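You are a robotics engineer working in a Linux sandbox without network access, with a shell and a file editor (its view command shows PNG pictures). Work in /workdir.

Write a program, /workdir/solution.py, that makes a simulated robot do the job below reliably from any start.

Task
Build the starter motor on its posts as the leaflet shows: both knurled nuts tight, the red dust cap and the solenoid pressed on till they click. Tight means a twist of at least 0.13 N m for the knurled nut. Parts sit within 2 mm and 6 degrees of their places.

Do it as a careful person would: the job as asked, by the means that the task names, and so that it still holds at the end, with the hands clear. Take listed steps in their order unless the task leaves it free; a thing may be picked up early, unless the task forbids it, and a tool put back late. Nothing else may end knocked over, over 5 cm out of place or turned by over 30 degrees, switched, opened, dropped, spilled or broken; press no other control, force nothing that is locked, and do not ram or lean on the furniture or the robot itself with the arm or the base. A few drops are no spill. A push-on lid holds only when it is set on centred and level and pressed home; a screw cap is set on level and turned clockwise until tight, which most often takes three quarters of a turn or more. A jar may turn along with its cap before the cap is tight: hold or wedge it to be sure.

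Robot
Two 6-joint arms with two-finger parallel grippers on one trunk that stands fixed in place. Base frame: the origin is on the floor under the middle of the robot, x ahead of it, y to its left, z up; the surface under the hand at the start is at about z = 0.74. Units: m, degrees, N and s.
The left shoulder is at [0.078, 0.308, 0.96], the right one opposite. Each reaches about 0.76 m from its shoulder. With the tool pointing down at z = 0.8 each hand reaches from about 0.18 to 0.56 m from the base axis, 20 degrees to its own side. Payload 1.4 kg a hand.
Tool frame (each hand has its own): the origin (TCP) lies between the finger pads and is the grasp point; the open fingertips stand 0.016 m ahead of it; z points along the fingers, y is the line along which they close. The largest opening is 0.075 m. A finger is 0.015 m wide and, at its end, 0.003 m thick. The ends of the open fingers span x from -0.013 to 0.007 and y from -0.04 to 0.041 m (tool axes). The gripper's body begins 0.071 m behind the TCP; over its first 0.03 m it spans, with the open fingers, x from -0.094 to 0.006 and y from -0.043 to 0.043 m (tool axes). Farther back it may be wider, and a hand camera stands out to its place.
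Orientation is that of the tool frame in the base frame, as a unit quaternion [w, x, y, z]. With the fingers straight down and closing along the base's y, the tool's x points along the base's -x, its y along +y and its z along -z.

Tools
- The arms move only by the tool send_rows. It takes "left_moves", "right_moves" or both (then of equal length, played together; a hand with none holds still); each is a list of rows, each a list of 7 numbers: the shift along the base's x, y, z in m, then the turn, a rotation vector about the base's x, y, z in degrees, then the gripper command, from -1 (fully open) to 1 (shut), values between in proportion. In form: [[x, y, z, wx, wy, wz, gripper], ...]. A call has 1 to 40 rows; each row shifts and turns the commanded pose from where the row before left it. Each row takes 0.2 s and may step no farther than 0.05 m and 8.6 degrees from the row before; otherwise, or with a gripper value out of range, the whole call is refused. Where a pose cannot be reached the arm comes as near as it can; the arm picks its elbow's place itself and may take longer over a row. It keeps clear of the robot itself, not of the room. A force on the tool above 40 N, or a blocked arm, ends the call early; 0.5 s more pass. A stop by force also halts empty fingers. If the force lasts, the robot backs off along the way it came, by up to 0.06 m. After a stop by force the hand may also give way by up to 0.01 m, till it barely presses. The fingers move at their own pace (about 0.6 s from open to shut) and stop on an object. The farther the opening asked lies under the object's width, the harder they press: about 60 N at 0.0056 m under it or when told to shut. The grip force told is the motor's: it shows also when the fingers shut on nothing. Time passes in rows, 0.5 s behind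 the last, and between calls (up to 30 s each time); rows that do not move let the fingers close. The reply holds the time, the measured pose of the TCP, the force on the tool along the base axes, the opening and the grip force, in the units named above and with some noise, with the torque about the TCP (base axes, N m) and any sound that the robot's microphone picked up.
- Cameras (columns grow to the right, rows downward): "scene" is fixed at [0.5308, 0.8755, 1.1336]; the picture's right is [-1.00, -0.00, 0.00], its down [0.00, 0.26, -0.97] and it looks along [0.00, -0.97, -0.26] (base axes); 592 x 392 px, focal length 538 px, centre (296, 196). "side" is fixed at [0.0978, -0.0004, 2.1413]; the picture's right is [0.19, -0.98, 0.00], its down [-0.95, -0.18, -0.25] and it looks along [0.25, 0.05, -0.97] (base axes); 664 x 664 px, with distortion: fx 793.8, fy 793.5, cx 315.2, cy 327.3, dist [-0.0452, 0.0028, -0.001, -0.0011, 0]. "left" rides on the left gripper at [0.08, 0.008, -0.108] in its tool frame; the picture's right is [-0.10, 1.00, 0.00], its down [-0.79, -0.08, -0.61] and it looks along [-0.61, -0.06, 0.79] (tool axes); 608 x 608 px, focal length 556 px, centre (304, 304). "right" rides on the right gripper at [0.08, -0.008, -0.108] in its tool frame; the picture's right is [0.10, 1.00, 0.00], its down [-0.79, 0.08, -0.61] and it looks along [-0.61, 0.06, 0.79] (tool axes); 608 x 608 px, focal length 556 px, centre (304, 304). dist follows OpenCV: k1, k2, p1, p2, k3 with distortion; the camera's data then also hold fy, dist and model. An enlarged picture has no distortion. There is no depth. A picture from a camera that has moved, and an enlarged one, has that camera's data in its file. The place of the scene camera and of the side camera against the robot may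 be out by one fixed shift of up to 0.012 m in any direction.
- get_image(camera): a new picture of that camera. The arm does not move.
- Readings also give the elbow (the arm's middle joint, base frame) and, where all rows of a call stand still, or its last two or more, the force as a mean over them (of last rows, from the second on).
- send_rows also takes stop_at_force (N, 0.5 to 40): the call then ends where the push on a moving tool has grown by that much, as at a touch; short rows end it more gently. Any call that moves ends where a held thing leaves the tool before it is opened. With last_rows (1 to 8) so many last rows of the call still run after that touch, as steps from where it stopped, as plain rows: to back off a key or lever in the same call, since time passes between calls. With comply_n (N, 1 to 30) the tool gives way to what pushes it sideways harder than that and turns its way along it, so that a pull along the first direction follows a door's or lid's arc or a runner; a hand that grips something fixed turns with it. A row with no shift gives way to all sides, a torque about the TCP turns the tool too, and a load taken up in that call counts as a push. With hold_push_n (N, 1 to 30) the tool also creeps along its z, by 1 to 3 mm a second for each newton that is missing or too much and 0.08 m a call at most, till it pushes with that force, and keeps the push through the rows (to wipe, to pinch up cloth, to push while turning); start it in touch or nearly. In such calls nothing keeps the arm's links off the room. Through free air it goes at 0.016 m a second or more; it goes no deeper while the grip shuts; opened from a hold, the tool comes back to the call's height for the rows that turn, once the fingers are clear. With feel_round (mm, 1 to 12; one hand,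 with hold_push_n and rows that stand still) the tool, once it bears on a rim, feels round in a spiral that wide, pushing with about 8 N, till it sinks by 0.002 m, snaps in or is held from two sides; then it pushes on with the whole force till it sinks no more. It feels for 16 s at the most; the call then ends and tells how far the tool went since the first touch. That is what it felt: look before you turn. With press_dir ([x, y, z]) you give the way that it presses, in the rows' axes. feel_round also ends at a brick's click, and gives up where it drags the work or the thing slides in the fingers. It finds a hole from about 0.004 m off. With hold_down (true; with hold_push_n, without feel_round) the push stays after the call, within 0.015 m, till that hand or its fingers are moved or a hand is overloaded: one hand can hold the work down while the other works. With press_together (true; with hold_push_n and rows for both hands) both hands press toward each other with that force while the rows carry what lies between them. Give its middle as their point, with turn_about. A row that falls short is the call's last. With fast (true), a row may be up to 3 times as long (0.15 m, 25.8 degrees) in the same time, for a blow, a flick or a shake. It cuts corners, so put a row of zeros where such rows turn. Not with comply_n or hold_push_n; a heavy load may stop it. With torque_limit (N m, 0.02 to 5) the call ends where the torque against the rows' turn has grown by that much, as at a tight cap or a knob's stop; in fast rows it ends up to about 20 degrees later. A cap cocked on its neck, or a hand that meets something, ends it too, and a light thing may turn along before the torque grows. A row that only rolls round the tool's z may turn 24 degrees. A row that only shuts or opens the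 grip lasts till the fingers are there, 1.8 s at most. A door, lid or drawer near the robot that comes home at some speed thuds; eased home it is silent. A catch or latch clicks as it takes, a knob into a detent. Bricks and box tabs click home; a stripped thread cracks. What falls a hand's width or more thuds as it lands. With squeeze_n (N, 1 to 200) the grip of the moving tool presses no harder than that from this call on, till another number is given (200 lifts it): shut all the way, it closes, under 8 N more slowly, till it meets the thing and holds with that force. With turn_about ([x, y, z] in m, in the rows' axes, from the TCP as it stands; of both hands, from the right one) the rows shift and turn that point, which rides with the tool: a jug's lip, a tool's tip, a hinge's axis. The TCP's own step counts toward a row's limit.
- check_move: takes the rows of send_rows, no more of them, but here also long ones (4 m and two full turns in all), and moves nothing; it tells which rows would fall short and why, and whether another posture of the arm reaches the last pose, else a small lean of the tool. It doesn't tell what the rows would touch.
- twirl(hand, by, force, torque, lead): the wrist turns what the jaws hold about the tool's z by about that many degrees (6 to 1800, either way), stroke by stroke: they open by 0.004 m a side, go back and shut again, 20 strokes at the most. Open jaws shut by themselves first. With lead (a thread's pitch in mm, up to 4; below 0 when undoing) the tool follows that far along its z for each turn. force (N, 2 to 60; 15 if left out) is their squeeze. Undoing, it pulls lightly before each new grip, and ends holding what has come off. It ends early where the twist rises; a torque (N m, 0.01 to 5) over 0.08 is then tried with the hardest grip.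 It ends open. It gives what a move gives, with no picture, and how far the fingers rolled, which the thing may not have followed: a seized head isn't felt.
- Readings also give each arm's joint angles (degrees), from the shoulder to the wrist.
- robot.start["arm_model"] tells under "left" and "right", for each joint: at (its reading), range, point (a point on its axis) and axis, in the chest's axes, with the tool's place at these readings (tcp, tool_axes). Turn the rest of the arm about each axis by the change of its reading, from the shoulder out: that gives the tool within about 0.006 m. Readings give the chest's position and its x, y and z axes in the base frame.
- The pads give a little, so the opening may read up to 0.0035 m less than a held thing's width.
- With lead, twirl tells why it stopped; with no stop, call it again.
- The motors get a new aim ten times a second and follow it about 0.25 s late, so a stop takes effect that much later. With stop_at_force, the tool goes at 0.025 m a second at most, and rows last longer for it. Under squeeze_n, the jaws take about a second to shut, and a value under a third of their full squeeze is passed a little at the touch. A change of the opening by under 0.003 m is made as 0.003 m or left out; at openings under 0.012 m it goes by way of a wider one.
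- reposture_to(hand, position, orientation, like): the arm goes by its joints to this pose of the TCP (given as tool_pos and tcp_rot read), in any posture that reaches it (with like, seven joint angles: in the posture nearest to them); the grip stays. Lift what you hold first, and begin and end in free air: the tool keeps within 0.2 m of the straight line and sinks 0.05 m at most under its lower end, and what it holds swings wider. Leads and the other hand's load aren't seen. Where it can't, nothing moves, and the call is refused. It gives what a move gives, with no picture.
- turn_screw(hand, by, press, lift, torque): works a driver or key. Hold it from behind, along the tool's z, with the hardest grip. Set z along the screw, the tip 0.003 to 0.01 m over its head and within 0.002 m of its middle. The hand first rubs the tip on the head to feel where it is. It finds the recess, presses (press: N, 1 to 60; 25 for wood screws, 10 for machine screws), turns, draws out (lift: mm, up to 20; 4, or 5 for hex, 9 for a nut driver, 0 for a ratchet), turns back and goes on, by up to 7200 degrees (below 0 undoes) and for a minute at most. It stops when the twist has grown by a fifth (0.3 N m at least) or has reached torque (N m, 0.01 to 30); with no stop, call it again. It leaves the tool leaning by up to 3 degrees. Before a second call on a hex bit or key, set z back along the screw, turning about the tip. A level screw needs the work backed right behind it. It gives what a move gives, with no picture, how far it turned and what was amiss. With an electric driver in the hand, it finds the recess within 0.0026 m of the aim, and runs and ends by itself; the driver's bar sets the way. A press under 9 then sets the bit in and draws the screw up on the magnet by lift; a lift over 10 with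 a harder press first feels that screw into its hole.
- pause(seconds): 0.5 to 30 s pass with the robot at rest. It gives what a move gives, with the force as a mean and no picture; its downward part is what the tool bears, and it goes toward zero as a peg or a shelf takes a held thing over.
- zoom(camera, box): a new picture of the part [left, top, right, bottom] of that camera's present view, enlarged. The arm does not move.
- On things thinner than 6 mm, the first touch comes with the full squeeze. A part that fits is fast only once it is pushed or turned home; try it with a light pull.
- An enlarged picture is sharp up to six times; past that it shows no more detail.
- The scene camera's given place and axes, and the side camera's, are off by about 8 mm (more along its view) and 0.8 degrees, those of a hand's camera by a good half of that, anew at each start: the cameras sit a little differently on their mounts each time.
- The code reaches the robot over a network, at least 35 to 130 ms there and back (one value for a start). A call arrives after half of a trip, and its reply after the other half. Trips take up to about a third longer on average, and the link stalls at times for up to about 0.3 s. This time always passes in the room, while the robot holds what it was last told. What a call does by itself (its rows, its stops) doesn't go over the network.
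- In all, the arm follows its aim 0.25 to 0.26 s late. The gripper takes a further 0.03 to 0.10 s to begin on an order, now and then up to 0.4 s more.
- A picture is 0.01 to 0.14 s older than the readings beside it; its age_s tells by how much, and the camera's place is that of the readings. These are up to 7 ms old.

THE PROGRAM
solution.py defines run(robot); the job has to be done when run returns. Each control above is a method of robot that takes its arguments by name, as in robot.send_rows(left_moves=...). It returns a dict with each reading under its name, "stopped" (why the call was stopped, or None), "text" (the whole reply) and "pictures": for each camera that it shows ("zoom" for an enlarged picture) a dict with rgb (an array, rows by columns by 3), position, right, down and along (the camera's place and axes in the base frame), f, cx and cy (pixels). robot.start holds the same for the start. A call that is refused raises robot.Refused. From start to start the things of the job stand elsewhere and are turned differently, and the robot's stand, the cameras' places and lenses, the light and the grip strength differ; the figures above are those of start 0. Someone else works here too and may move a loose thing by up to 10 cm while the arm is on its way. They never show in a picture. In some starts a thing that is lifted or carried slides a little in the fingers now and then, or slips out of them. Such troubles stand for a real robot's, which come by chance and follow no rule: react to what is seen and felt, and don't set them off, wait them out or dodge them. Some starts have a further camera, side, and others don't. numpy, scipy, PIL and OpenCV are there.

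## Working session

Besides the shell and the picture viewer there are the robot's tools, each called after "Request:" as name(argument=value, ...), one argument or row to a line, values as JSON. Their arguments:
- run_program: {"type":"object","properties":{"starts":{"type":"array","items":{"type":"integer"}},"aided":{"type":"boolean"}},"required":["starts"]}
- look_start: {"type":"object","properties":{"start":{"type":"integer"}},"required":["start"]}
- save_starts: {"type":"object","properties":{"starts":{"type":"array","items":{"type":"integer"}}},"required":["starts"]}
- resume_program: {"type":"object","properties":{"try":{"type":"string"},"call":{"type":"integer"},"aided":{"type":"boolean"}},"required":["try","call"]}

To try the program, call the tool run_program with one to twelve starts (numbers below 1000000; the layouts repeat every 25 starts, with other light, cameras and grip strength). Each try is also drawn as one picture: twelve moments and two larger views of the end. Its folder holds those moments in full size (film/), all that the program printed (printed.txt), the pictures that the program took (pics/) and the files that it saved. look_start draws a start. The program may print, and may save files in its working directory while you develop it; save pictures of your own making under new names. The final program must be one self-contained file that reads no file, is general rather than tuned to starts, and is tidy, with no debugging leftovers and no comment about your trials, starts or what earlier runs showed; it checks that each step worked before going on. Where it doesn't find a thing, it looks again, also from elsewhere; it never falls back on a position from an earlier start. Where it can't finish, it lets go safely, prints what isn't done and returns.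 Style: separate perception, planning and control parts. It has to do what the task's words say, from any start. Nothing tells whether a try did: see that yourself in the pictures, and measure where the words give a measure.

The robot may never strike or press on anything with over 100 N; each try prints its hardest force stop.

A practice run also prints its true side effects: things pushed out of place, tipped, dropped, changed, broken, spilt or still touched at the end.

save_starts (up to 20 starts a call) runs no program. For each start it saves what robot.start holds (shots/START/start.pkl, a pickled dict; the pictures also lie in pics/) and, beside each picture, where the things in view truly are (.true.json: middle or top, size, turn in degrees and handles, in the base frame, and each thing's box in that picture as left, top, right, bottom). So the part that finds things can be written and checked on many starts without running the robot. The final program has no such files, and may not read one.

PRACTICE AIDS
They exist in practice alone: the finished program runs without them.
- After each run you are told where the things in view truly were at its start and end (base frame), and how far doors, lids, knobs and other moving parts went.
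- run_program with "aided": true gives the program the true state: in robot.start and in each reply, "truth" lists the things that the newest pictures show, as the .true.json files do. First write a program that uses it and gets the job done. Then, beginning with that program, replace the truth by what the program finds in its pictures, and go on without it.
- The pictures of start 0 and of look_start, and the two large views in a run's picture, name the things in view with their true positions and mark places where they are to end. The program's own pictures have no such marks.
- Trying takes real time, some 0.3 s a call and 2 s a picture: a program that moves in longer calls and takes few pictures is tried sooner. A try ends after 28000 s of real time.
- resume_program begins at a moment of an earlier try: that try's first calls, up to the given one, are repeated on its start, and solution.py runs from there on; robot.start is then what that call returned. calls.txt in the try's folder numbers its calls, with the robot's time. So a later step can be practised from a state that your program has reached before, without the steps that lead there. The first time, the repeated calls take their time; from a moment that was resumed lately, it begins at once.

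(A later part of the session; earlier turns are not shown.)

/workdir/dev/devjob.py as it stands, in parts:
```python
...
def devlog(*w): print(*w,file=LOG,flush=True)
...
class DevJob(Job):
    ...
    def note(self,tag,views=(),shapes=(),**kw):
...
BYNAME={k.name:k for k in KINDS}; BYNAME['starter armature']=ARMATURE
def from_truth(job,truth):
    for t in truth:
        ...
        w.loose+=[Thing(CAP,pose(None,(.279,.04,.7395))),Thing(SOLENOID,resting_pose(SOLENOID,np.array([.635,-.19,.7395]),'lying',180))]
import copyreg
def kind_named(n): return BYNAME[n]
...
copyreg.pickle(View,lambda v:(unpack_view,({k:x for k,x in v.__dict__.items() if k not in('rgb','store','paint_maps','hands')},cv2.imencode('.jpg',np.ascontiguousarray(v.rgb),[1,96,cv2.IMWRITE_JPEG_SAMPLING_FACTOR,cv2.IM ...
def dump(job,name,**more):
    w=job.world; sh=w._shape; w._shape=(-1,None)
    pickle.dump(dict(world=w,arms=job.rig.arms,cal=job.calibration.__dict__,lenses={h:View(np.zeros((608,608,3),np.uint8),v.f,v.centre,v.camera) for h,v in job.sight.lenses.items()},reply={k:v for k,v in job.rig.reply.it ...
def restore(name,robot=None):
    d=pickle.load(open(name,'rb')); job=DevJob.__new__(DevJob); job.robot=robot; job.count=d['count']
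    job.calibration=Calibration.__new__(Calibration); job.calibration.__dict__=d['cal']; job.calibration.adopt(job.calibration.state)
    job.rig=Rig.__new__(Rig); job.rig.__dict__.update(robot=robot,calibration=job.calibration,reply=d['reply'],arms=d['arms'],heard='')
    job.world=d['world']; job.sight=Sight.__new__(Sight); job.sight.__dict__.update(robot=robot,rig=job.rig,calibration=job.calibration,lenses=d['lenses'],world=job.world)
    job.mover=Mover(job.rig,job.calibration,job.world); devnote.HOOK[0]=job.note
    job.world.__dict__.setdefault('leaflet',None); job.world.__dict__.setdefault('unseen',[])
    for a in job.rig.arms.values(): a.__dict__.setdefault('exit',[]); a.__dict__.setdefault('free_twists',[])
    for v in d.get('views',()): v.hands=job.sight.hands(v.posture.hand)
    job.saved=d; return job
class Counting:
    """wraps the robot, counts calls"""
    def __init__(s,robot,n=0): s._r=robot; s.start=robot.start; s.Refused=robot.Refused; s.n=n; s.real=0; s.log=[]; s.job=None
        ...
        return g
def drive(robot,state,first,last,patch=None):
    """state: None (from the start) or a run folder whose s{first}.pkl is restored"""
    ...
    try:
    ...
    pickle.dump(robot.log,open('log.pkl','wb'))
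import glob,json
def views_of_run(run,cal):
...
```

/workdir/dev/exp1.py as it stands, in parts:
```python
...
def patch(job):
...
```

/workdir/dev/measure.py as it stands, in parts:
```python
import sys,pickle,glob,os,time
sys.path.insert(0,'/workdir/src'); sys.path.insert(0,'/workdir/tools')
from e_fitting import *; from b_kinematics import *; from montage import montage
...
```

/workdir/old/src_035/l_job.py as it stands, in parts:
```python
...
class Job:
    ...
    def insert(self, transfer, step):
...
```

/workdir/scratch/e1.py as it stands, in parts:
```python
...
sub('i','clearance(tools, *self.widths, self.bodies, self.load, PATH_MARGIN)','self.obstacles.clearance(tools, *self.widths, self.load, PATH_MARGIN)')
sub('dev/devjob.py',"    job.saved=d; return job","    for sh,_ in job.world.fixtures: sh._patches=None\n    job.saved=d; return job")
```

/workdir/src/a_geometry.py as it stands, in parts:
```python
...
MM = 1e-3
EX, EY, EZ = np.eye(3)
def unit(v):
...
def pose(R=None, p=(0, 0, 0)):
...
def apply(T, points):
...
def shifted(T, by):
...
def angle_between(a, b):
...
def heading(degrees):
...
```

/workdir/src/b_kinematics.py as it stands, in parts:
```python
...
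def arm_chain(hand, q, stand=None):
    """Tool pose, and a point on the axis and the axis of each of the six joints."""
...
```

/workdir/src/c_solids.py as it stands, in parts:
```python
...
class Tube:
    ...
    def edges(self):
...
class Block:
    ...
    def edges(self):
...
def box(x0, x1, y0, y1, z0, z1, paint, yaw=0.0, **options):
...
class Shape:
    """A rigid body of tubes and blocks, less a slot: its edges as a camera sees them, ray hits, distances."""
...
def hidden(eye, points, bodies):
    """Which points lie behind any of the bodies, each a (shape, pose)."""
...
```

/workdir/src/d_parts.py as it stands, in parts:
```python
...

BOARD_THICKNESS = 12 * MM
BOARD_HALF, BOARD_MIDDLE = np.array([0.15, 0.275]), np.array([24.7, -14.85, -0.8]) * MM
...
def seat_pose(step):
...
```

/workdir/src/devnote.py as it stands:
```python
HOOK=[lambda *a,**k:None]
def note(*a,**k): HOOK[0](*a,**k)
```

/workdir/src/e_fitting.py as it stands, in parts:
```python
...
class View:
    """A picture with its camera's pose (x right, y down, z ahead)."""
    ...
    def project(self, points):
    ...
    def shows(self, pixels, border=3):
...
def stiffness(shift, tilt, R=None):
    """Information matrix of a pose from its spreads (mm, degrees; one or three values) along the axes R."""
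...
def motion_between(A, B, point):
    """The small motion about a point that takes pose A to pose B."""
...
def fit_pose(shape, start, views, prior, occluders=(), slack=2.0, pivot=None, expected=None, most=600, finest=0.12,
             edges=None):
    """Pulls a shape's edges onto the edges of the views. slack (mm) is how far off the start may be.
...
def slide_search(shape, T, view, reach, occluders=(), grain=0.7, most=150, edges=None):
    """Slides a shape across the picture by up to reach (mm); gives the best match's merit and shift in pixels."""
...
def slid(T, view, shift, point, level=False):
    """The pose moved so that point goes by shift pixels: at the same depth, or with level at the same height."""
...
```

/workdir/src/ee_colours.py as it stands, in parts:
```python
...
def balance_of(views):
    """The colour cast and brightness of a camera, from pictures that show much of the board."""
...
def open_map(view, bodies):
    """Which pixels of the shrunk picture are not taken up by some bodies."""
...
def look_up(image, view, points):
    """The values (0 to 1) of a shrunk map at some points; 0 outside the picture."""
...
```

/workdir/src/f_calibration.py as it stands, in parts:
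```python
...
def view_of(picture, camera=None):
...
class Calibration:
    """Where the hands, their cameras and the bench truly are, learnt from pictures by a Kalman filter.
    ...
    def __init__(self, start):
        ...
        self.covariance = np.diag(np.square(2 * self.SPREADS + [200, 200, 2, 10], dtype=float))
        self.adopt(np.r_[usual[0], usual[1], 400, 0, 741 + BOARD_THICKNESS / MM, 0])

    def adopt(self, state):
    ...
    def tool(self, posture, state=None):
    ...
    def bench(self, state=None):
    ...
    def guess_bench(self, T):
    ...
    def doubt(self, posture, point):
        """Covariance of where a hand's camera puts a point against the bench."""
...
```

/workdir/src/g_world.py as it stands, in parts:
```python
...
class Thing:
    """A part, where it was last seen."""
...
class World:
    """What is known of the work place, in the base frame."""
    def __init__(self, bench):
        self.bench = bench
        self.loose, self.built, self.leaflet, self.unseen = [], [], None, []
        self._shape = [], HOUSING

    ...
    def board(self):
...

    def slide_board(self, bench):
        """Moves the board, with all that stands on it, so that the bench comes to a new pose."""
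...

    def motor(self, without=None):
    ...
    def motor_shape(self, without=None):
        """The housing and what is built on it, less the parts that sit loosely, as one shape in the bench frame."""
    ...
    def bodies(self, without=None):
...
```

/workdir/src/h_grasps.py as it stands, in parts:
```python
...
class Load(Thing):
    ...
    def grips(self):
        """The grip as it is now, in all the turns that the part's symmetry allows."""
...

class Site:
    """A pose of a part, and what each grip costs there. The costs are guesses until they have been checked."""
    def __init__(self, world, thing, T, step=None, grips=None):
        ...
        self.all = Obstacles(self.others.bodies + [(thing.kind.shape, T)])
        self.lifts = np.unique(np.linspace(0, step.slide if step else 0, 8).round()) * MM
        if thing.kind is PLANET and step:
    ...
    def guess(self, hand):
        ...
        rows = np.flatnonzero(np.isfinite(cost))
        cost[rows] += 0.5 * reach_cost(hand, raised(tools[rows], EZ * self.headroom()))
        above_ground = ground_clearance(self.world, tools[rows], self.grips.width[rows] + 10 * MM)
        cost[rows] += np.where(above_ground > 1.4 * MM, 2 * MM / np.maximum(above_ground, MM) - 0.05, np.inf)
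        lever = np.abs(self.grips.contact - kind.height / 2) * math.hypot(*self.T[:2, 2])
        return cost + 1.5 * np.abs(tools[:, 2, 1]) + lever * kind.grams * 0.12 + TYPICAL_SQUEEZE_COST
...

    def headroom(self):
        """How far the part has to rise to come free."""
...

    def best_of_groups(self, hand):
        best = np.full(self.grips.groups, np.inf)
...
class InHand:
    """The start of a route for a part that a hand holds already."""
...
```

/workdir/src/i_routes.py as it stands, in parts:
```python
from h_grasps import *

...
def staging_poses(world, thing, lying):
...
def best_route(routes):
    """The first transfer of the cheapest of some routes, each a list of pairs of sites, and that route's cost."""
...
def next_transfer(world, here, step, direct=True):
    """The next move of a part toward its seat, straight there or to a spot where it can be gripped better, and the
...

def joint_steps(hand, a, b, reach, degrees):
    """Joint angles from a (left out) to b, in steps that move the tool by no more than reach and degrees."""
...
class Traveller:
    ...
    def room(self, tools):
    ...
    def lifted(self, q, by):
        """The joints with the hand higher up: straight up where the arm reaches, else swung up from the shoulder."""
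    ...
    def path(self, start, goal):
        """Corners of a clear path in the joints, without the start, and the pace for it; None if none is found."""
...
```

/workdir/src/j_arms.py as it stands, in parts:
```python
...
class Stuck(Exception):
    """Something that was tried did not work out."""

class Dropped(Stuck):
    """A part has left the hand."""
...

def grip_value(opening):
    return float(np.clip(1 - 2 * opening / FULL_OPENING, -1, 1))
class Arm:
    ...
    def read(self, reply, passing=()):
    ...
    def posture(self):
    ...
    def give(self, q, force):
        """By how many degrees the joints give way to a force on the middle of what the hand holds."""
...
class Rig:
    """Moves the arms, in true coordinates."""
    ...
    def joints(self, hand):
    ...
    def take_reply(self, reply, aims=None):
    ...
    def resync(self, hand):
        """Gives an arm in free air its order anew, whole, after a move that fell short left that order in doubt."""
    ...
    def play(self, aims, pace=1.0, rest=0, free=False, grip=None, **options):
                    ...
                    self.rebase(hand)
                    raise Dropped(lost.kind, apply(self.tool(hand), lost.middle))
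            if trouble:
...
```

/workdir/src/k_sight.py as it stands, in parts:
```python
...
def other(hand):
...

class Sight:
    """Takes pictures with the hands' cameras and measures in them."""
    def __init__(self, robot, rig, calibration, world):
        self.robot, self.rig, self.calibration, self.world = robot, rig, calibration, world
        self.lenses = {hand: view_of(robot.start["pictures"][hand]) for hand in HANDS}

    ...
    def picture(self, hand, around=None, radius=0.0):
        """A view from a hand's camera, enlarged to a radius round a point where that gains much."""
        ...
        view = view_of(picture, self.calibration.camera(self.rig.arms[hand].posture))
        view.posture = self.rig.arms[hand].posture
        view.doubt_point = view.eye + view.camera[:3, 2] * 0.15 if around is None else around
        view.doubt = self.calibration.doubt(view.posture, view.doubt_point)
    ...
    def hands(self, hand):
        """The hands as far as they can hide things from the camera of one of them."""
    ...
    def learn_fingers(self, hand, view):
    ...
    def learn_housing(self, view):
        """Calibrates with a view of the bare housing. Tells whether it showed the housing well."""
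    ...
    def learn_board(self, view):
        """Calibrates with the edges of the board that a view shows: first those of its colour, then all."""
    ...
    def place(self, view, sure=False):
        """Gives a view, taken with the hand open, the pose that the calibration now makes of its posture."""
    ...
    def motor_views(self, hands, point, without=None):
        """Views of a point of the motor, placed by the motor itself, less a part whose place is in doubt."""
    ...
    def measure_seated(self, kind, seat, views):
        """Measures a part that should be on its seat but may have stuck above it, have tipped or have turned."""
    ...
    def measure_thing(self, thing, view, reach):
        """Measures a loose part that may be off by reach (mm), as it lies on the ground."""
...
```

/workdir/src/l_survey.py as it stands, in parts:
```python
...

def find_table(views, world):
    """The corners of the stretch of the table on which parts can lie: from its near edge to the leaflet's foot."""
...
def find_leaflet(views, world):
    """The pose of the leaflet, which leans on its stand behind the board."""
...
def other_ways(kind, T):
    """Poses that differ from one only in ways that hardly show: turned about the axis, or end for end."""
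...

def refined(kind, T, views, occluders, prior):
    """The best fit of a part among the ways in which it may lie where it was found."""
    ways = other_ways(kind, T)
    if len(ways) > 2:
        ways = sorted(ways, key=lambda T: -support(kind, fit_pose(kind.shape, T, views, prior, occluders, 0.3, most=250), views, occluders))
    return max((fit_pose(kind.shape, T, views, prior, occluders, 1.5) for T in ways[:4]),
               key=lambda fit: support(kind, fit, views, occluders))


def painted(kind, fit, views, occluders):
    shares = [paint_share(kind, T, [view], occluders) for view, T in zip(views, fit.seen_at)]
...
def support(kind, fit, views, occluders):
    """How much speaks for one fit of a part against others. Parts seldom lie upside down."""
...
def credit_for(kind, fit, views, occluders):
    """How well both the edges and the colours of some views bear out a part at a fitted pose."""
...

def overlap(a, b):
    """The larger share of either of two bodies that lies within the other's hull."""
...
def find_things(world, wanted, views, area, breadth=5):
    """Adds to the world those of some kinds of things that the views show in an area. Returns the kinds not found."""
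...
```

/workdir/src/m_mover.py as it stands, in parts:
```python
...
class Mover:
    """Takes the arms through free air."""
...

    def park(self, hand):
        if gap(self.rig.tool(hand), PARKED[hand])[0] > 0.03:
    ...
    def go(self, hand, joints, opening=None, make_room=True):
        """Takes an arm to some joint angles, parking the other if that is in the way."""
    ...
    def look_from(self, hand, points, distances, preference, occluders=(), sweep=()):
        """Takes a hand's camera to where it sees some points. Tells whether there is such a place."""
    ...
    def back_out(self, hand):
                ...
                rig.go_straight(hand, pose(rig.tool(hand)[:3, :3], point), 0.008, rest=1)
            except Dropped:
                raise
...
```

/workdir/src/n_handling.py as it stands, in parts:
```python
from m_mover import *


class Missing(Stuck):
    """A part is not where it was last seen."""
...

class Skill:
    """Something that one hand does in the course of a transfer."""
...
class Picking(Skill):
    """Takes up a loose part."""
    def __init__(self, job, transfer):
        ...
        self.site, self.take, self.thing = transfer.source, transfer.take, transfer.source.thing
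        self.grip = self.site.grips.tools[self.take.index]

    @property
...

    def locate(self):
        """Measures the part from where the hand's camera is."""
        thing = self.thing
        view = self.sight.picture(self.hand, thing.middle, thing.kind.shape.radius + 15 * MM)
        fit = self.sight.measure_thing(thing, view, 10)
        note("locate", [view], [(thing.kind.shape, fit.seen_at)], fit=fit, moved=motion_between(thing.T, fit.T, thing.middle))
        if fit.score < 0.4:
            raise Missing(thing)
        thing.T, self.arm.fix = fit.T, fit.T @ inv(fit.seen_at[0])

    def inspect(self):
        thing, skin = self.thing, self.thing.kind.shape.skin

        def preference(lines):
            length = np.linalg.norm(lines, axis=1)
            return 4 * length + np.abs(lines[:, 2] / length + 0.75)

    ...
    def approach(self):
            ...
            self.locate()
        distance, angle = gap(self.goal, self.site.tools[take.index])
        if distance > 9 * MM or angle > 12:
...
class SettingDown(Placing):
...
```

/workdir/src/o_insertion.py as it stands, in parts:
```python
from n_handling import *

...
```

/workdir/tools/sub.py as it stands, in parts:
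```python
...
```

```bash
cd /workdir; cat > src/mm_scout.py <<'EOF'
from m_mover import *

CEILING = Shape([box(-300, 450, -500, 500, 100, 130, "black")])


class Scout:
    """Looks over the table from above: to calibrate the arms, and to find parts."""

    def __init__(self, job):
        self.rig, self.sight, self.mover, self.world = job.rig, job.sight, job.mover, job.world
        self.calibration, self.views, self.hand, self.table = job.calibration, [], HANDS[1], None

    def look_at(self, point, radius=0.0, steep=0.85):
        """Adds a view of a point, enlarged to a radius if one is given, from a side from which none has seen it yet."""
        earlier = [unit(point - view.eye) for view in self.views if view.shows(view.project(point), 60)]

        def preference(lines):
            length = np.linalg.norm(lines, axis=1)
            lines = lines / length[:, None]
            repeats = sum(np.exp(-np.square(lines - line).sum(1) / 0.2) for line in earlier)
            return 3 * np.abs(lines[:, 2] + steep) + 8 * np.abs(length - 0.38) + repeats * (1.5 if radius else 0.4)

        for hand in sorted(HANDS, key=lambda hand: -SIDE[hand] * point[1] - 0.05 * (hand == self.hand)):
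            if self.go_and_look(hand, point, (0.34, 0.38, 0.42, 0.47), preference, radius):
                return

    def go_and_look(self, hand, point, distances, preference, radius=0.0):
        """Takes a picture of a point, keeping the hands above whatever may stand on the table unseen."""
        self.world.unseen = [(CEILING, self.world.bench)]
        try:
            self.mover.park(other(hand))
            if not self.mover.look_from(hand, point[None], distances, preference, self.world.motor()):
                return False
        finally:
            self.world.unseen = []
        self.hand = hand
        self.views.append(self.sight.picture(hand, point if radius else None, radius))
        return True

    def tour(self, area, count):
        """Adds views of an area, each of the stretch that has been seen the least. Yields them as they are taken."""
        xs, ys = np.meshgrid(*(np.arange(a, b, 0.02) for a, b in area.T), indexing="ij")
        cells = np.dstack([xs, ys, 0 * xs + self.world.board_top])
        tried = np.zeros(xs.shape)
        for _ in range(count):
            seen = sum(coverage(view, cells, self.world.motor()) for view in self.views) + tried
            wants = cv2.GaussianBlur(0.35 ** seen, (0, 0), 4, borderType=cv2.BORDER_CONSTANT)
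            point = cells.reshape(-1, 3)[(wants * (1 + 0.5 * (ys * SIDE[self.hand] > 0))).argmax()]
            tried += 0.5 * (np.linalg.norm(cells - point, axis=2) < 0.1)
            self.look_at(point)
            yield self.views[-1]

    def calibrate(self, scene):
        """Learns where the hands truly are against the bench, from views of the housing and the board."""
        sight, calibration = self.sight, self.calibration
        calibration.guess_bench(housing_from_afar(scene).T)
        self.world.bench = calibration.bench()
        for hand in HANDS:
            sight.learn_fingers(hand, sight.lenses[hand])
        for hand in HANDS:
            views, found = [], 0
            for azimuth, elevation in ((-10, 55), (-60, 70), (-35, 40), (10, 70), (-70, 50), (-30, 60)):
                wanted = 0.3 * (heading(azimuth * SIDE[hand]) * math.cos(math.radians(elevation)) - EZ * math.sin(math.radians(elevation)))
                if found < 3 and self.go_and_look(hand, apply(self.world.bench, [0, -0.015, 0.07]), (0.3, 0.34),
                                                  lambda lines: np.linalg.norm(lines - wanted, axis=1) * 15):
                    views.append(self.views[-1])
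                    sight.learn_fingers(hand, views[-1])
                    found += sight.learn_housing(views[-1])
                    self.world.bench = calibration.bench()
            if found < 2:
                raise Stuck("the housing can't be made out")
            sight.balances[hand] = balance_of(views)
            for view in views:
                view.balance = sight.balances[hand]
                sight.learn_board(view)

    def survey(self, kinds):
        """Looks over the whole table, calibrating on as it goes, and finds the leaflet and some kinds of parts."""
        world, sight = self.world, self.sight
        for view in self.tour(np.array([(0.15, -0.45), (world.board[0] + 0.3, 0.48)]), 12):
            sight.learn_housing(view)
            sight.learn_board(view)
            world.bench = self.calibration.bench()
        for view in self.views:
            sight.place(view)
        world.leaflet, self.table = find_leaflet(self.views, world), find_table(self.views, world)
        self.find(kinds, self.table)

    def find(self, kinds, area):
        """Finds some kinds of parts in an area, with more views where they are missing or in doubt. Tells whether it did."""
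        world, known = self.world, list(self.world.loose)
        for sure in (0.62, 0.48, 0):
            kinds = find_things(world, kinds, self.views, area)
            doubtful = [thing for thing in world.loose if thing not in known and sure and not is_certain(thing, sure, self.views, world)]
            note("found", missing=[kind.name for kind in kinds], doubtful=[(thing.kind.name, round(thing.score, 2)) for thing in doubtful])
            if kinds and sure:
                list(self.tour(area, 3))
            for thing in doubtful:
                for _ in range(2):
                    self.look_at(thing.middle, thing.kind.shape.radius + 30 * MM, 0.7)
                world.loose.remove(thing)
                kinds.append(thing.kind)
            known = list(world.loose)
        self.views = []
        return not kinds

    def search(self, kind, near):
        """Looks for a lost part: first near a point if one is given, then all over the table."""
        for hand in HANDS:
            self.mover.rise(hand)
        areas = [] if near is None else [(np.clip(near[:2] + [[-0.14], [0.14]], *self.table), 3)]
        for area, count in areas + [(self.table, 10)]:
            list(self.tour(area, count))
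            if self.find([kind], area):
                return
        raise Stuck(f"the {kind.name} can't be found")
EOF
cat > /tmp/e2.py <<'EOF'
import sys; sys.path.insert(0,'/workdir/tools')
from sub import *
sub('n','from m_mover import *','from mm_scout import *')
sub('l','def find_table(','''def board_from_afar(view):
    """The middle of the board as a fixed camera shows it."""
    xs, ys = np.meshgrid(np.arange(0.1, 0.8, 0.004), np.arange(-0.45, 0.5, 0.004), indexing="ij")
    points = np.dstack([xs, ys, 0 * xs + TABLE_HEIGHT + BOARD_THICKNESS])
    pixels = view.project(points).astype(np.float32)
    top = cv2.remap(view.rgb, pixels[..., 0], pixels[..., 1], cv2.INTER_LINEAR).astype(float) + 10
    blue = ((top[..., 2] / top[..., 0] > 1.25) & (top[..., 1] > 55)).astype(np.float32)
    cover = cv2.GaussianBlur(cv2.blur(blue, (137, 75), borderType=cv2.BORDER_CONSTANT), (0, 0), 3)
    return points.reshape(-1, 3)[cover.argmax()]


def housing_from_afar(view):
    starts, near = [], board_from_afar(view)
    for yaw in range(0, 360, 10):
        T = pose(turn(EZ, yaw), near)
        merit, shift = slide_search(HOUSING, T, view, 70, grain=1.5, most=200)
        starts.append((merit, slid(T, view, shift, apply(T, HOUSING.middle))))
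    starts.sort(key=lambda start: -start[0])
    return max((fit_pose(HOUSING, T, [view], stiffness(40, (1, 1, 8)), slack=5) for _, T in starts[:4]),
               key=lambda fit: fit.score)


def coverage(view, points, bodies):
    """How well a view shows what is at some points, from 0 to 1."""
    shown = cv2.erode(open_map(view, bodies), np.ones((25, 25), np.uint8), borderValue=0)
    return look_up(shown, view, points) * np.minimum(0.45 / np.linalg.norm(points - view.eye, axis=-1), 1) ** 2


def find_table(''')
sub('d','BOARD_THICKNESS = 12 * MM','TABLE_HEIGHT, BOARD_THICKNESS = 0.74, 12 * MM')
sub('f','741 + BOARD_THICKNESS / MM','(TABLE_HEIGHT + BOARD_THICKNESS) / MM + 1')
between('l','def refined(','def painted','''def refined(kind, T, views, occluders, prior):
    """The best fit of a part among the ways in which it may lie where it was found. The way given wins a close call."""
    given, *others = other_ways(kind, T)
    if len(others) > 3:
        others.sort(key=lambda T: -support(kind, fit_pose(kind.shape, T, views, prior, occluders, 0.3, most=250), views, occluders))
    fits = [fit_pose(kind.shape, T, views, prior, occluders, 1.5) for T in [given, *others[:3]]]
    return max(fits, key=lambda fit: support(kind, fit, views, occluders) * (1.03 if fit is fits[0] else 1))


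''')
sub('l','def overlap(a, b):','''def label_shows(T, views, occluders):
    """Whether any of some views would show the label of a field frame at a pose."""
    points, normals = LABEL.samples()
    points, normals = apply(T, points), normals @ T[:3, :3].T
    return any((view.shows(view.project(points)) & ~hidden(view.eye, points, [*occluders, *view.hands])
                & (((view.eye - points) * normals).sum(1) > 0.3 * np.linalg.norm(view.eye - points, axis=1))).mean() > 0.3 for view in views)


def is_certain(thing, sure, views, world):
    """Whether a part that has been found needs no closer look."""
    if thing.kind is FRAME and not label_shows(thing.T, views, world.bodies(without=thing)):
        return False
    return thing.score > sure + 0.15 * (thing.T[2, 2] < -0.5 and not thing.kind.flips)


def overlap(a, b):''')
sub('k','''        self.lenses = {hand: view_of(robot.start["pictures"][hand]) for hand in HANDS}''','''        self.lenses, self.balances = {hand: view_of(robot.start["pictures"][hand]) for hand in HANDS}, {}''')
sub('k','''        view.posture = self.rig.arms[hand].posture
''','''        view.posture, view.balance = self.rig.arms[hand].posture, self.balances.get(hand)
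''')
sub('m','''    def park(self, hand):''','''    def rise(self, hand):
        """Lifts a hand well above the table, and parks it."""
        traveller, here = self.traveller(hand), self.rig.joints(hand)
        up = self.world.board_top + 0.16 - self.rig.tool(hand)[2, 3]
        if up > 0.02:
            above = traveller.lifted(here, up)
            if traveller.room(arm_chain(hand, above)[0][None])[0] > 12 * MM:
                self.go(hand, above)
        self.park(hand)

    def park(self, hand):''')
EOF
python3 /tmp/e2.py; grep -n "class Label" -A32 src/c_solids.py; grep -n "def hidden" -A16 src/c_solids.py; sed -n '/^class Shape/,/^def hidden/p' src/c_solids.py | grep -n "def \|self\.[a-z_]* *=" 
```

```text
95:class Label:
96-    """A sticker round the side of a tube, in mm and degrees. It has edges but no bulk."""
97-
98-    outline = True
99-
100-    def __init__(self, r, z0, z1, middle, half):
101-        self.r, self.z0, self.z1, self.middle, self.half = r * MM, z0 * MM, z1 * MM, middle, half
102-
103-    def placed(self, T):
104-        return Label(self.r / MM, (self.z0 + T[2, 3]) / MM, (self.z1 + T[2, 3]) / MM, self.middle + yaw_of(T[:3, 0]), self.half)
105-
106-    def edges(self):
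107-        out = np.array([heading(self.middle + a) for a in np.linspace(-self.half, self.half, 40)])
108-        for z in (self.z0, self.z1):
109-            yield out * self.r + EZ * z, np.cross(EZ, out), out, out, 0.0
110-        for end in (out[0], out[-1]):
111-            faces = np.tile(end, (16, 1))
112-            yield faces * self.r + np.outer(np.linspace(self.z0, self.z1, 16), EZ), 0 * faces + EZ, faces, faces, 0.0
113-
114-    def surface(self):
115-        return ()
116-
117-    def covers(self, points):
118-        x, y, z = points.T
119-        return ((np.hypot(x, y) > self.r - MM) & (z > self.z0) & (z < self.z1)
120-                & (np.abs(wrap(np.degrees(np.arctan2(y, x)) - self.middle)) < self.half))
121-
122-
123-def prism(outline, z0, z1, paint, **options):
124-    return Block([(x, y, z0) for x, y in outline], [(x, y, z1) for x, y in outline], paint, **options)
125-
126-
127-def box(x0, x1, y0, y1, z0, z1, paint, yaw=0.0, **options):
270:def hidden(eye, points, bodies):
271-    """Which points lie behind any of the bodies, each a (shape, pose)."""
272-    mask = np.zeros(len(points), bool)
273-    ray = points - eye
274-    length = np.linalg.norm(ray, axis=1)
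275-    for shape, T in bodies:
276-        middle = apply(T, shape.middle) - eye
277-        along = np.clip(ray @ middle / length ** 2, 0, 1)
278-        near = ~mask & (np.linalg.norm(ray * along[:, None] - middle, axis=1) < shape.radius)
279-        if near.any():
280-            back = inv(T)
281-            mask[near] = np.isfinite(shape.cast(apply(back, eye), apply(back, points[near]))[0])
282-    return mask
4:    def __init__(self, solids, slot=None):
5:        self.solids, self.slot = solids, slot and Shape([slot])
8:        self.walls = [s for s in tubes if s.outline]
9:        self.cores = np.array([c for s in tubes for c in s.cores()]).reshape(-1, 6)
11:        self.planes = np.array([np.resize(s.planes, (most, 4)) for s in blocks]).reshape(-1, most, 4)
12:        self.paints = [s.paint for s in tubes for _ in s.cores()] + [s.paint for s in blocks]
13:        self.skin = np.vstack([p for s in solids for p in s.surface()])
14:        self.middle = (self.skin.min(0) + self.skin.max(0)) / 2
15:        self.radius = np.linalg.norm(self.skin - self.middle, axis=1).max() + MM
16:        self.girth = np.hypot(self.skin[:, 0], self.skin[:, 1]).max()
17:        self.ends = self.skin[:, 2].min(), self.skin[:, 2].max()
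20:    def patches(self):
29:    def hulls(self):
35:    def bulk(self, nearest=-np.inf, farthest=0.0, count=200):
42:    def hull_distance(self, points):
49:    def edges(self):
54:        def beside(out, back):
61:    def limbs(self, eye):
76:    def outline(self, eye, most=600):
93:    def cast(self, eye, points):
123:    def distance(self, points):
139:def hidden(eye, points, bodies):
```

```bash
cd /workdir; cat > /tmp/e3.py <<'EOF'
import sys; sys.path.insert(0,'/workdir/tools')
from sub import *
sub('l','''    points, normals = LABEL.samples()
    points, normals = apply(T, points), normals @ T[:3, :3].T
''','''    points, _, normals, *_ = next(LABEL.edges())
    points, normals = apply(T, points + EZ * 10 * MM), normals @ T[:3, :3].T
''')
between('n','    def locate(self):','    def inspect','''    def locate(self):
        """Measures the part from where the hand's camera is."""
        thing, kind = self.thing, self.thing.kind
        view = self.sight.picture(self.hand, thing.middle, kind.shape.radius + 15 * MM)
        occluders = self.world.bodies(without=thing)
        fit = self.sight.measure_thing(thing, view, 10)
        turned = refined(kind, fit.T, [view], occluders, stiffness((2, 2, 0.7), (2, 2, 10)))
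        if gap(turned.T, fit.T)[1] > 10 and support(kind, turned, [view], occluders) > 1.08 * support(kind, fit, [view], occluders):
            fit = turned
        note("locate", [view], [(kind.shape, fit.seen_at)], fit=fit, moved=motion_between(thing.T, fit.T, thing.middle), paint=round(painted(kind, fit, [view], occluders), 2))
        if fit.score < 0.4 or credit_for(kind, fit, [view], occluders) < 0.25:
            self.world.loose.remove(thing)
            raise Lost(kind, thing.middle, "is not where it was")
        thing.T, self.arm.fix = fit.T, fit.T @ inv(fit.seen_at[0])

''')
between('n','class Missing','class Skill','')
between('j','class Dropped','def grip_value','''class Lost(Stuck):
    """A part has left the hand or the place where it was."""

    def __init__(self, kind, where, how):
        super().__init__(f"the {kind.name} {how}")
        self.kind, self.where = kind, where


''')
sub('j','raise Dropped(lost.kind, apply(self.tool(hand), lost.middle))','raise Lost(lost.kind, apply(self.tool(hand), lost.middle), "has left the hand")')
sub('m','except Dropped:','except Lost:')
between('h','    def headroom(self):','    def best_of_groups','')
sub('h','''        self.lifts = np.unique(''','''        self.headroom = (step.gates[0].height - step.seat[2] + 12) * MM if step else headroom(world, thing, T)
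        self.lifts = np.unique(''')
sub('h','''class Site:''','''def headroom(world, thing, T):
    """How far a part has to rise from a pose to come free of any holder, or of the motor, that it is in."""
    skin = apply(T, thing.kind.shape.skin)
    middle = apply(T, thing.kind.shape.middle)[:2]
    points = np.vstack([apply(pose, shape.skin) for shape, pose in [(HOLDERS, world.bench), *world.motor()]])
    around = np.linalg.norm(points[:, :2] - middle, axis=1) < min(thing.kind.shape.girth, np.linalg.norm(skin[:, :2] - middle, axis=1).max()) + MM
    return max(points[around, 2].max(initial=0) - skin[:, 2].min() + 5 * MM, 10 * MM)


class Site:''')
import re
for f in ('h_grasps','n_handling'):
    s=open(f'/workdir/src/{f}.py').read().replace('.headroom()','.headroom'); open(f'/workdir/src/{f}.py','w').write(s)
sub('h','apply(pose, shape.skin) for shape, pose in','apply(at, shape.skin) for shape, at in')
sub('h','''        lever = np.abs(''','''        for side, failed in self.world.failed_tools:
            alike = (np.einsum("nij,ij->n", tools[:, :3, :3], failed[:3, :3]) > 2.8) & (np.linalg.norm(tools[:, :3, 3] - failed[:3, 3], axis=1) < 0.025)
            cost += 0.7 * alike * (side == hand)
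        lever = np.abs(''')
sub('g','self.loose, self.built, self.leaflet, self.unseen = [], [], None, []','self.loose, self.built, self.leaflet, self.unseen, self.failed_tools = [], [], None, [], []')
EOF
python3 /tmp/e3.py; grep -n "Dropped\|Missing" src/*.py | grep -v p_job
cat > src/p_job.py <<'EOF'
from o_insertion import *

ATTEMPTS = 10
NUT_STEPS = [step for step in STEPS if step.kind is NUT]


class Job:
    """Builds the motor step by step, and tries again where something goes wrong."""

    def __init__(self, robot):
        self.robot = robot
        self.calibration = Calibration(robot.start)
        self.world = World(self.calibration.bench())
        self.rig = Rig(robot, self.calibration)
        self.sight = Sight(robot, self.rig, self.calibration, self.world)
        self.mover = Mover(self.rig, self.calibration, self.world)
        self.scout = Scout(self)
        self.last_seen, self.nuts_tight = {}, False

    def holder(self):
        return next((hand for hand in HANDS if self.rig.arms[hand].load), None)

    def plan(self, step, direct):
        """The next move that takes a part of the step's kind toward its seat."""
        hand, world = self.holder(), self.world
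        if hand:
            sources = [InHand(hand, self.rig.arms[hand].load)]
        else:
            sources = [Site(world, thing, thing.T) for thing in world.loose if thing.kind is step.kind]
        transfer, cost = min((next_transfer(world, source, step, direct) for source in sources), key=lambda plan: plan[1])
        if transfer is None:
            raise Stuck(f"there is no way to grip the {step.kind.name}")
        note("==", kind=step.kind.name, hand=transfer.hand, cost=round(cost, 1), tilt=transfer.target.grips.tilt[transfer.give.index], lift=transfer.give.lift, direct=bool(transfer.target.step))
        return transfer

    def perform(self, skill):
        """Runs a skill. The pose of the hand at which one has failed is shunned from then on."""
        try:
            return skill.run()
        except Stuck:
            self.world.failed_tools.append((skill.hand, skill.planned))
            raise

    def look_at_seat(self, step):
        """Views of a step's seat from both hands, from places chosen for that."""
        seat, kind, views = self.world.seat(step), step.kind, []
        points = apply(seat, np.array([heading(a) * kind.shape.girth * 0.8 + EZ * kind.height for a in range(0, 360, 45)]))
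        for hand in HANDS:
            def preference(lines):
                length = np.linalg.norm(lines, axis=1)
                return 4 * length + np.abs(lines[:, 2] / length + 0.7) + lines[:, 1] / length * SIDE[hand]

            self.mover.park(other(hand))
            if self.mover.look_from(hand, points, (0.2, 0.25, 0.31), preference, self.world.motor()):
                views += self.sight.motor_views([hand], points.mean(0))
        return views

    def check_seat(self, step, views):
        """Books a part as built if the views show it on its seat, and as loose if they show it near there."""
        world, kind, seat = self.world, step.kind, self.world.seat(step)
        if kind is NUT:
            seat = shifted(seat, EZ * (NutInsertion.THREAD - step.seat[2]) * MM)
        for again in (False, True):
            views = self.look_at_seat(step) if again or not views else views
            fit = self.sight.measure_seated(kind, seat, views)
            seen = any(view.anchored for view in views) and fit.score > 0.45 and credit_for(kind, fit, views, world.motor()) > 0.25
            note("after", views, [(kind.shape, fit.seen_at), (world.motor_shape(), [world.bench] * 2)], fit=fit, moved=motion_between(seat, fit.T, seat[:3, 3]), anchors=np.array([v.anchor_score for v in views]), paint=round(painted(kind, fit, views, world.motor()), 2))
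            if seen and is_seated(kind, fit.T, seat):
                world.built.append(Thing(kind, inv(world.bench) @ (fit.T if kind in LOOSELY_SEATED else seat)))
                return True
        if seen:
            world.loose.append(Thing(kind, fit.T))
        else:
            self.last_seen[kind] = seat[:3, 3]
        return False

    def recover(self, trouble):
        """Takes both hands back into free air after a trouble."""
        note("TROUBLE", trouble=trouble)
        if isinstance(trouble, Lost):
            self.last_seen[trouble.kind] = trouble.where
        for hand, arm in self.rig.arms.items():
            try:
                if arm.grip > 0.99 and not arm.load:
                    self.rig.let_go(hand, arm.width + 10 * MM)
                self.mover.back_out(hand)
            except Stuck as further:
                self.recover(further)

    def find_again(self, step):
        """Looks for a lost part. Tells whether it has turned up on its seat."""
        where = self.last_seen[step.kind]
        if np.linalg.norm((where - self.world.seat(step)[:3, 3])[:2]) < 0.03 and where[2] > self.world.seat(step)[2, 3] + MM:
            loose = len(self.world.loose)
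            if self.check_seat(step, []):
                return True
            if len(self.world.loose) > loose:
                return False
        self.scout.search(step.kind, where)
        return False

    def build(self, step):
        """Puts a part on its seat, by way of the board where it has to be gripped anew."""
        kind, world, failures = step.kind, self.world, 0
        world.failed_tools = []
        for _ in range(ATTEMPTS):
            try:
                if not self.holder() and all(thing.kind is not kind for thing in world.loose):
                    self.last_seen.setdefault(kind, None)
                    if self.find_again(step):
                        return
                transfer = self.plan(step, direct=failures < 2 or not self.holder())
                if not self.holder():
                    failures = 0
                    self.perform(Picking(self, transfer))
                if transfer.target.step is None:
                    self.perform(SettingDown(self, transfer))
                elif self.check_seat(step, self.perform(INSERTIONS.get(kind, Insertion)(self, transfer))):
                    return
            except Stuck as trouble:
                failures += 1
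                self.recover(trouble)
        raise Stuck(f"the {kind.name} could not be put in its place")

    def tighten(self):
        """Runs both nuts down before either is pulled tight, so that the bracket stays level."""
        far, near = zip(NUT_STEPS, [thing for thing in self.world.built if thing.kind is NUT])
        for (step, nut), tight in ((far, False), (near, True), (far, True)):
            for attempt in range(4):
                try:
                    Tightening(self, step, nut).run(tight)
                    break
                except Stuck as trouble:
                    self.recover(trouble)
            else:
                raise Stuck("a nut could not be tightened")
        self.nuts_tight = True

    def prepare(self):
        self.scout.calibrate(view_of(self.robot.start["pictures"]["scene"]))
        self.scout.survey([step.kind for step in STEPS])

    def assemble(self):
        for step in STEPS[len(self.world.built):]:
            self.build(step)
            if step is NUT_STEPS[-1]:
                self.tighten()

    def stand_clear(self):
        """Sets down whatever is still held, and parks both hands."""
        for _ in range(4):
            try:
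                if self.holder():
                    self.perform(SettingDown(self, self.plan(STEPS[len(self.world.built)], direct=False)))
                for hand in HANDS:
                    self.mover.rise(hand)
                return
            except Stuck as trouble:
                self.recover(trouble)

    def left_to_do(self):
        return [f"fit the {step.kind.name}" for step in STEPS[len(self.world.built):]] + ["tighten the nuts"] * (not self.nuts_tight)


def run(robot):
    job = Job(robot)
    try:
        job.prepare()
        job.assemble()
    except Stuck as trouble:
        print(f"Stopped, since {trouble}. Not done: {', '.join(job.left_to_do())}.")
    else:
        print("The starter motor is built.")
    job.stand_clear()
EOF
cat > /tmp/e4.py <<'EOF'
import sys; sys.path.insert(0,'/workdir/tools')
from sub import *
sub('p','''        where = self.last_seen[step.kind]
        if np.linalg.norm(''','''        where = self.last_seen.get(step.kind)
        if where is not None and np.linalg.norm(''')
sub('p','''                    self.last_seen.setdefault(kind, None)
''','')
sub('k','''class Sight:''','''def is_seated(kind, T, seat):
    x, y, z, *_ = motion_between(seat, T, seat[:3, 3]) / MM
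    return math.hypot(x, y) < 2.3 and z < 1.7 and angle_between(T[:3, 2], EZ) < 4.5


class Sight:''')
sub('n','''        self.grip = self.site.grips.tools[self.take.index]
''','''        self.grip, self.planned = self.site.grips.tools[self.take.index], self.site.tools[self.take.index]
''')
sub('n','gap(self.goal, self.site.tools[take.index])','gap(self.goal, self.planned)')
EOF
python3 /tmp/e4.py
```

```text
(no output)
```

```bash
cd /workdir; ls -la src/; grep -n "is_seated\|def headroom\|class Lost\|self.planned" src/*.py; sed -n 85,125p src/p_job.py; cd src && python3 -c "import p_job; print('ok')"
```

```text
total 232
drwxr-xr-x  3 agent agent  4096 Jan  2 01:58 .
drwxr-xr-x 11 agent agent  4096 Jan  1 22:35 ..
drwxr-xr-x  2 agent agent  4096 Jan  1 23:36 __pycache__
-rw-r--r--  1 agent agent  2349 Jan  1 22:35 a_geometry.py
-rw-r--r--  1 agent agent  4562 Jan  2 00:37 b_kinematics.py
-rw-r--r--  1 agent agent 14611 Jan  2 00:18 c_solids.py
-rw-r--r--  1 agent agent 10885 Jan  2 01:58 d_parts.py
-rw-r--r--  1 agent agent    60 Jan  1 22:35 devnote.py
-rw-r--r--  1 agent agent 14416 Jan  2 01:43 e_fitting.py
-rw-r--r--  1 agent agent  4678 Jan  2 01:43 ee_colours.py
-rw-r--r--  1 agent agent  6315 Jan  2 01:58 f_calibration.py
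-rw-r--r--  1 agent agent  8879 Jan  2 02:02 g_world.py
-rw-r--r--  1 agent agent 13686 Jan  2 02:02 h_grasps.py
-rw-r--r--  1 agent agent 11304 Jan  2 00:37 i_routes.py
-rw-r--r--  1 agent agent 13251 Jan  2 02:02 j_arms.py
-rw-r--r--  1 agent agent 12981 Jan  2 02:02 k_sight.py
-rw-r--r--  1 agent agent 17909 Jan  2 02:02 l_survey.py
-rw-r--r--  1 agent agent  5409 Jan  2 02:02 m_mover.py
-rw-r--r--  1 agent agent  6177 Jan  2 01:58 mm_scout.py
-rw-r--r--  1 agent agent  8315 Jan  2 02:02 n_handling.py
-rw-r--r--  1 agent agent 15940 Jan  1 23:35 o_insertion.py
-rw-r--r--  1 agent agent  7872 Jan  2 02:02 p_job.py
src/h_grasps.py:117:def headroom(world, thing, T):
src/j_arms.py:16:class Lost(Stuck):
src/k_sight.py:8:def is_seated(kind, T, seat):
src/n_handling.py:28:        self.grip, self.planned = self.site.grips.tools[self.take.index], self.site.tools[self.take.index]
src/n_handling.py:76:        distance, angle = gap(self.goal, self.planned)
src/n_handling.py:132:        self.planned = self.site.tools[self.give.index]
src/n_handling.py:133:        if self.load.kind.flips and (self.planned @ self.load.T)[:3, 2] @ self.site.T[:3, 2] < 0:
src/n_handling.py:139:        return tools[np.einsum("nij,ij->n", tools[:, :3, :3], self.planned[:3, :3]).argmax()]
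src/o_insertion.py:156:        if self.fingertips() < 0 or gap(self.tool_at(self.last), raised(self.planned, EZ * (self.last - self.step.seat[2]) * MM))[1] > 14:
src/p_job.py:68:            if seen and is_seated(kind, fit.T, seat):
                    self.rig.let_go(hand, arm.width + 10 * MM)
                self.mover.back_out(hand)
            except Stuck as further:
                self.recover(further)

    def find_again(self, step):
        """Looks for a lost part. Tells whether it has turned up on its seat."""
        where = self.last_seen.get(step.kind)
        if where is not None and np.linalg.norm((where - self.world.seat(step)[:3, 3])[:2]) < 0.03 and where[2] > self.world.seat(step)[2, 3] + MM:
            loose = len(self.world.loose)
            if self.check_seat(step, []):
                return True
            if len(self.world.loose) > loose:
                return False
        self.scout.search(step.kind, where)
        return False

    def build(self, step):
        """Puts a part on its seat, by way of the board where it has to be gripped anew."""
        kind, world, failures = step.kind, self.world, 0
        world.failed_tools = []
        for _ in range(ATTEMPTS):
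            try:
                if not self.holder() and all(thing.kind is not kind for thing in world.loose):
                    if self.find_again(step):
                        return
                transfer = self.plan(step, direct=failures < 2 or not self.holder())
                if not self.holder():
                    failures = 0
                    self.perform(Picking(self, transfer))
                if transfer.target.step is None:
                    self.perform(SettingDown(self, transfer))
                elif self.check_seat(step, self.perform(INSERTIONS.get(kind, Insertion)(self, transfer))):
                    return
            except Stuck as trouble:
                failures += 1
                self.recover(trouble)
        raise Stuck(f"the {kind.name} could not be put in its place")

    def tighten(self):
        """Runs both nuts down before either is pulled tight, so that the bracket stays level."""
ok
```

```bash
cd /workdir; df -h . | tail -1; du -sh runs; cat > /tmp/e5.py <<'EOF'
import sys; sys.path.insert(0,'/workdir/tools')
from sub import *
sub('p','''                if not self.holder() and all(thing.kind is not kind for thing in world.loose):
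                    if self.find_again(step):
                        return
''','''                if self.is_missing(kind) and self.find_again(step):
                    return
''')
sub('p','''    def find_again(self, step):''','''    def is_missing(self, kind):
        known = self.world.built + self.world.loose + [arm.load for arm in self.rig.arms.values() if arm.load]
        return sum(thing.kind is kind for thing in known) < sum(step.kind is kind for step in STEPS)

    def find_again(self, step):''')
sub('p','''            sources = [Site(world, thing, thing.T) for thing in world.loose if thing.kind is step.kind]
''','''            things = [thing for thing in world.loose if thing.kind is step.kind]
            sources = [Site(world, thing, thing.T) for thing in [thing for thing in things if world.on_motor(thing)] or things]
''')
sub('g','''    def slide_board(self''','''    def on_motor(self, thing):
        x, y, z = apply(inv(self.bench), thing.middle) / MM
        return abs(x) < 65 and -85 < y < 35 and z > 25

    def slide_board(self''')
sub('p','''                if self.holder():
                    self.perform(SettingDown(self, self.plan(STEPS[len(self.world.built)], direct=False)))
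''','''                if hand := self.holder():
                    transfer = way_down(self.world, InHand(hand, self.rig.arms[hand].load))
                    if transfer:
                        self.perform(SettingDown(self, transfer))
''')
sub('i','''def joint_steps(''','''def way_down(world, here):
    """The cheapest way to set a held part down anywhere on the board."""
    return best_route([[(here, Site(world, here.thing, T, grips=here.grips))] for T in staging_poses(world, here.thing, True)])[0]


def joint_steps(''')
between('dev/devjob.py','def from_truth','import copyreg','')
between('dev/devjob.py','def dump(','class Counting','''def dump(job,name,**more):
    w=job.world; sh=w._shape; w._shape=(-1,None)
    pickle.dump(dict(world=w,arms=job.rig.arms,cal=job.calibration.__dict__,lenses={h:View(np.zeros((8,8,3),np.uint8),v.f,v.centre,v.camera) for h,v in job.sight.lenses.items()},reply={k:v for k,v in job.rig.reply.items() if k!='pictures'},count=job.count,
        balances=job.sight.balances,table=job.scout.table,last_seen=job.last_seen,nuts_tight=job.nuts_tight,**more),open(name,'wb')); w._shape=sh
def restore(name,robot=None):
    d=pickle.load(open(name,'rb')); job=DevJob.__new__(DevJob); job.robot=robot; job.count=d['count']
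    for v in d['lenses'].values(): v.rgb=np.zeros((608,608,3),np.uint8); v.size=np.array([608,608])
    job.calibration=Calibration.__new__(Calibration); job.calibration.__dict__=d['cal']; job.calibration.adopt(job.calibration.state)
    job.rig=Rig.__new__(Rig); job.rig.__dict__.update(robot=robot,calibration=job.calibration,reply=d['reply'],arms=d['arms'],heard='')
    job.world=d['world']; job.sight=Sight.__new__(Sight); job.sight.__dict__.update(robot=robot,rig=job.rig,calibration=job.calibration,lenses=d['lenses'],world=job.world,balances=d.get('balances',{}))
    job.mover=Mover(job.rig,job.calibration,job.world); devnote.HOOK[0]=job.note; job.scout=Scout(job); job.scout.table=d.get('table'); job.last_seen=d.get('last_seen',{}); job.nuts_tight=d.get('nuts_tight',False)
    for k,x in World(np.eye(4)).__dict__.items(): job.world.__dict__.setdefault(k,x)
    for v in d.get('views',()): v.hands=job.sight.hands(v.posture.hand)
    job.saved=d; return job
''')
between('dev/devjob.py','def drive(','import glob','''def drive(robot,state=None,last=18,patch=None):
    """state: None (from the start) or a pkl to restore"""
    import resource
    t0=time.time(); robot=Counting(robot)
    if state:
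        job=restore(state,robot); robot.n=job.saved['call']; job.rig.take_reply(robot.start)
        for h in HANDS: job.rig.resync(h)
    else: job=DevJob(robot)
    robot.job=job
    def stamp(tag):
        dump(job,f'{tag}.pkl',call=robot.n); devlog('STEP',tag,'call',robot.n,'t %.0f real %.0f in calls %.0f cpu %.0f MB %d'%(job.rig.reply['t'],time.time()-t0,robot.real,time.process_time(),resource.getrusage(0).ru_maxrss//1000))
    class Enough(Exception): pass
    def build(step):
        i=len(job.world.built); stamp(f's{i}')
        if i>=last: raise Enough
        Job.build(job,step)
    def tighten(): stamp('nuts'); Job.tighten(job)
    def find(kinds,area):
        V=job.scout.views; before=list(job.world.loose); ok=Scout.find(job.scout,kinds,area); loose=job.world.loose; job.world.loose=before
        dump(job,'find%03d.pkl'%job.count,views=V,kinds=kinds,area=area); job.world.loose=loose
        devlog('FOUND',', '.join('%s %.2f %s t%.0f'%(t.kind.name,t.score,(t.middle/MM).round().astype(int),angle_between(t.T[:3,2],EZ)) for t in loose if t not in before)); return ok
    job.build,job.tighten,job.scout.find=build,tighten,find
    try:
        if patch: patch(job)
        try:
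            if not state: job.prepare()
            job.assemble(); devlog('DONE')
        except Stuck as trouble: devlog('GAVE UP',trouble,job.left_to_do()[:1]); dump(job,'crash.pkl',call=robot.n)
        job.stand_clear()
    except Enough: pass
    except Exception:
        devlog('CRASH',traceback.format_exc()); dump(job,'crash.pkl',call=robot.n)
    stamp('end'); pickle.dump(robot.log,open('log.pkl','wb'))
''')
sub('dev/devjob.py',"View(np.zeros((8,8,3),np.uint8),v.f,v.centre,v.camera) for h,v in job.sight.lenses.items()},reply","View(np.zeros((8,8,3),np.uint8),v.f,v.centre,v.camera) for h,v in job.sight.lenses.items()},reply")
EOF
python3 /tmp/e5.py; mkdir -p old/dev; mv dev/exp*.py old/dev/
cat > scratch/t_route.py <<'EOF'
"""plans all steps on surveyed worlds: t_route.py S[:kind] ..."""
import sys; sys.path.insert(0,'/workdir/dev')
import os; os.chdir('/workdir/scratch')
from devjob import *
def load(s):
    if os.path.exists(f'w{s}.pkl'): return restore(f'w{s}.pkl').world
    job=restore(f'survey{s}.pkl'); d=pickle.load(open(f'world{s}.pkl','rb')); w=job.world; w.leaflet=d['leaflet']; w.loose=[Thing(BYNAME[n],T) for n,T in d['things']]; return w
def upto(w,kind):
    for st in STEPS:
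        if st.kind is kind: return st,next(t for t in w.loose if t.kind is kind)
        w.loose.remove(next(t for t in w.loose if t.kind is st.kind)); w.built.append(Thing(st.kind,seat_pose(st)))
if __name__=='__main__':
  for s in sys.argv[1:]:
    s,_,only=s.partition(':'); w=load(int(s)); out=[]; t00=time.time()
    for st in STEPS:
        th=next((t for t in w.loose if t.kind is st.kind),None); t0=time.time()
        if th is not None:
            txt=st.kind.name.split()[-1 if st.kind in(CARRIER,FRAME,BRACKET,NUT,PLUNGER,SPRING,FORK,CAP) else 0][:5]+'(%d,%d t%.0f):'%(*th.middle[:2]/MM,angle_between(th.T[:3,2],EZ)); n=0
            while n<4 and only in st.kind.name:
                tr,cost=next_transfer(w,Site(w,th,th.T),st); n+=1
                if not tr: txt+='NONE'; break
                txt+='%s%.1f'%(tr.hand[0],tr.cost)
                if tr.target.step: break
                th.T=tr.target.T; txt+='>'
            if n and (n>1 or not tr or tr.cost>4 or only): out.append(txt+' %.0fs'%(time.time()-t0))
            w.loose.remove(th)
        w.built.append(Thing(st.kind,seat_pose(st)))
    print(s,(w.bench[:2,3]/MM).round(),'%.0fs'%(time.time()-t00),' | '.join(out),flush=True)
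EOF
cd scratch; export OMP_NUM_THREADS=1; python3 t_route.py 0 1 2 3 4 5 > a.txt 2>&1 & python3 t_route.py 6 7 9 10 14 15 > b.txt 2>&1; wait; cat a.txt b.txt
```

```text
/dev/vda        252G  3.4G   78G   5% /
1.7G	runs
6 [430. 109.] 75s fork(601,145 t0):NONE 6s | ring(314,418 t173):l2.2>r1.9 6s | carri(474,-213 t76):r4.7 2s | plane(402,-137 t0):l4.5 11s | plane(535,53 t0):l4.6 9s | solen(583,-224 t90):r4.5>r2.6 5s
7 [383.   6.] 86s plane(239,107 t0):r3.7>r4.7 48s | plane(282,-259 t0):r4.3 6s | plane(470,65 t0):l4.6 10s | solen(584,-195 t90):NONE 2s
9 [423.  52.] 107s plane(618,-88 t0):r2.9>l4.6 47s | plane(582,-12 t0):NONE 35s | plung(264,-200 t90):r2.8>r1.7 5s
10 [466.  53.] 100s plane(667,-51 t0):r3.0>l4.3 43s | plane(439,-223 t0):r4.8 9s | plane(267,431 t90):NONE 31s | frame(697,122 t90):l4.4>r1.7 1s
14 [430. 104.] 93s ring(635,273 t0):l1.9>l2.5 4s | plane(640,-74 t0):r2.9>l4.0 49s | plane(414,-116 t0):l4.3 10s | nut(277,-84 t180):l3.5>r2.0 6s
15 [480. 108.] 85s fork(689,324 t0):l2.0>l2.6 4s | plane(336,-115 t0):l4.5 9s | plane(349,-211 t0):l5.7 32s | plane(350,19 t90):NONE 26s | frame(709,132 t90):NONE 2s | solen(639,-60 t90):NONE 2s
```

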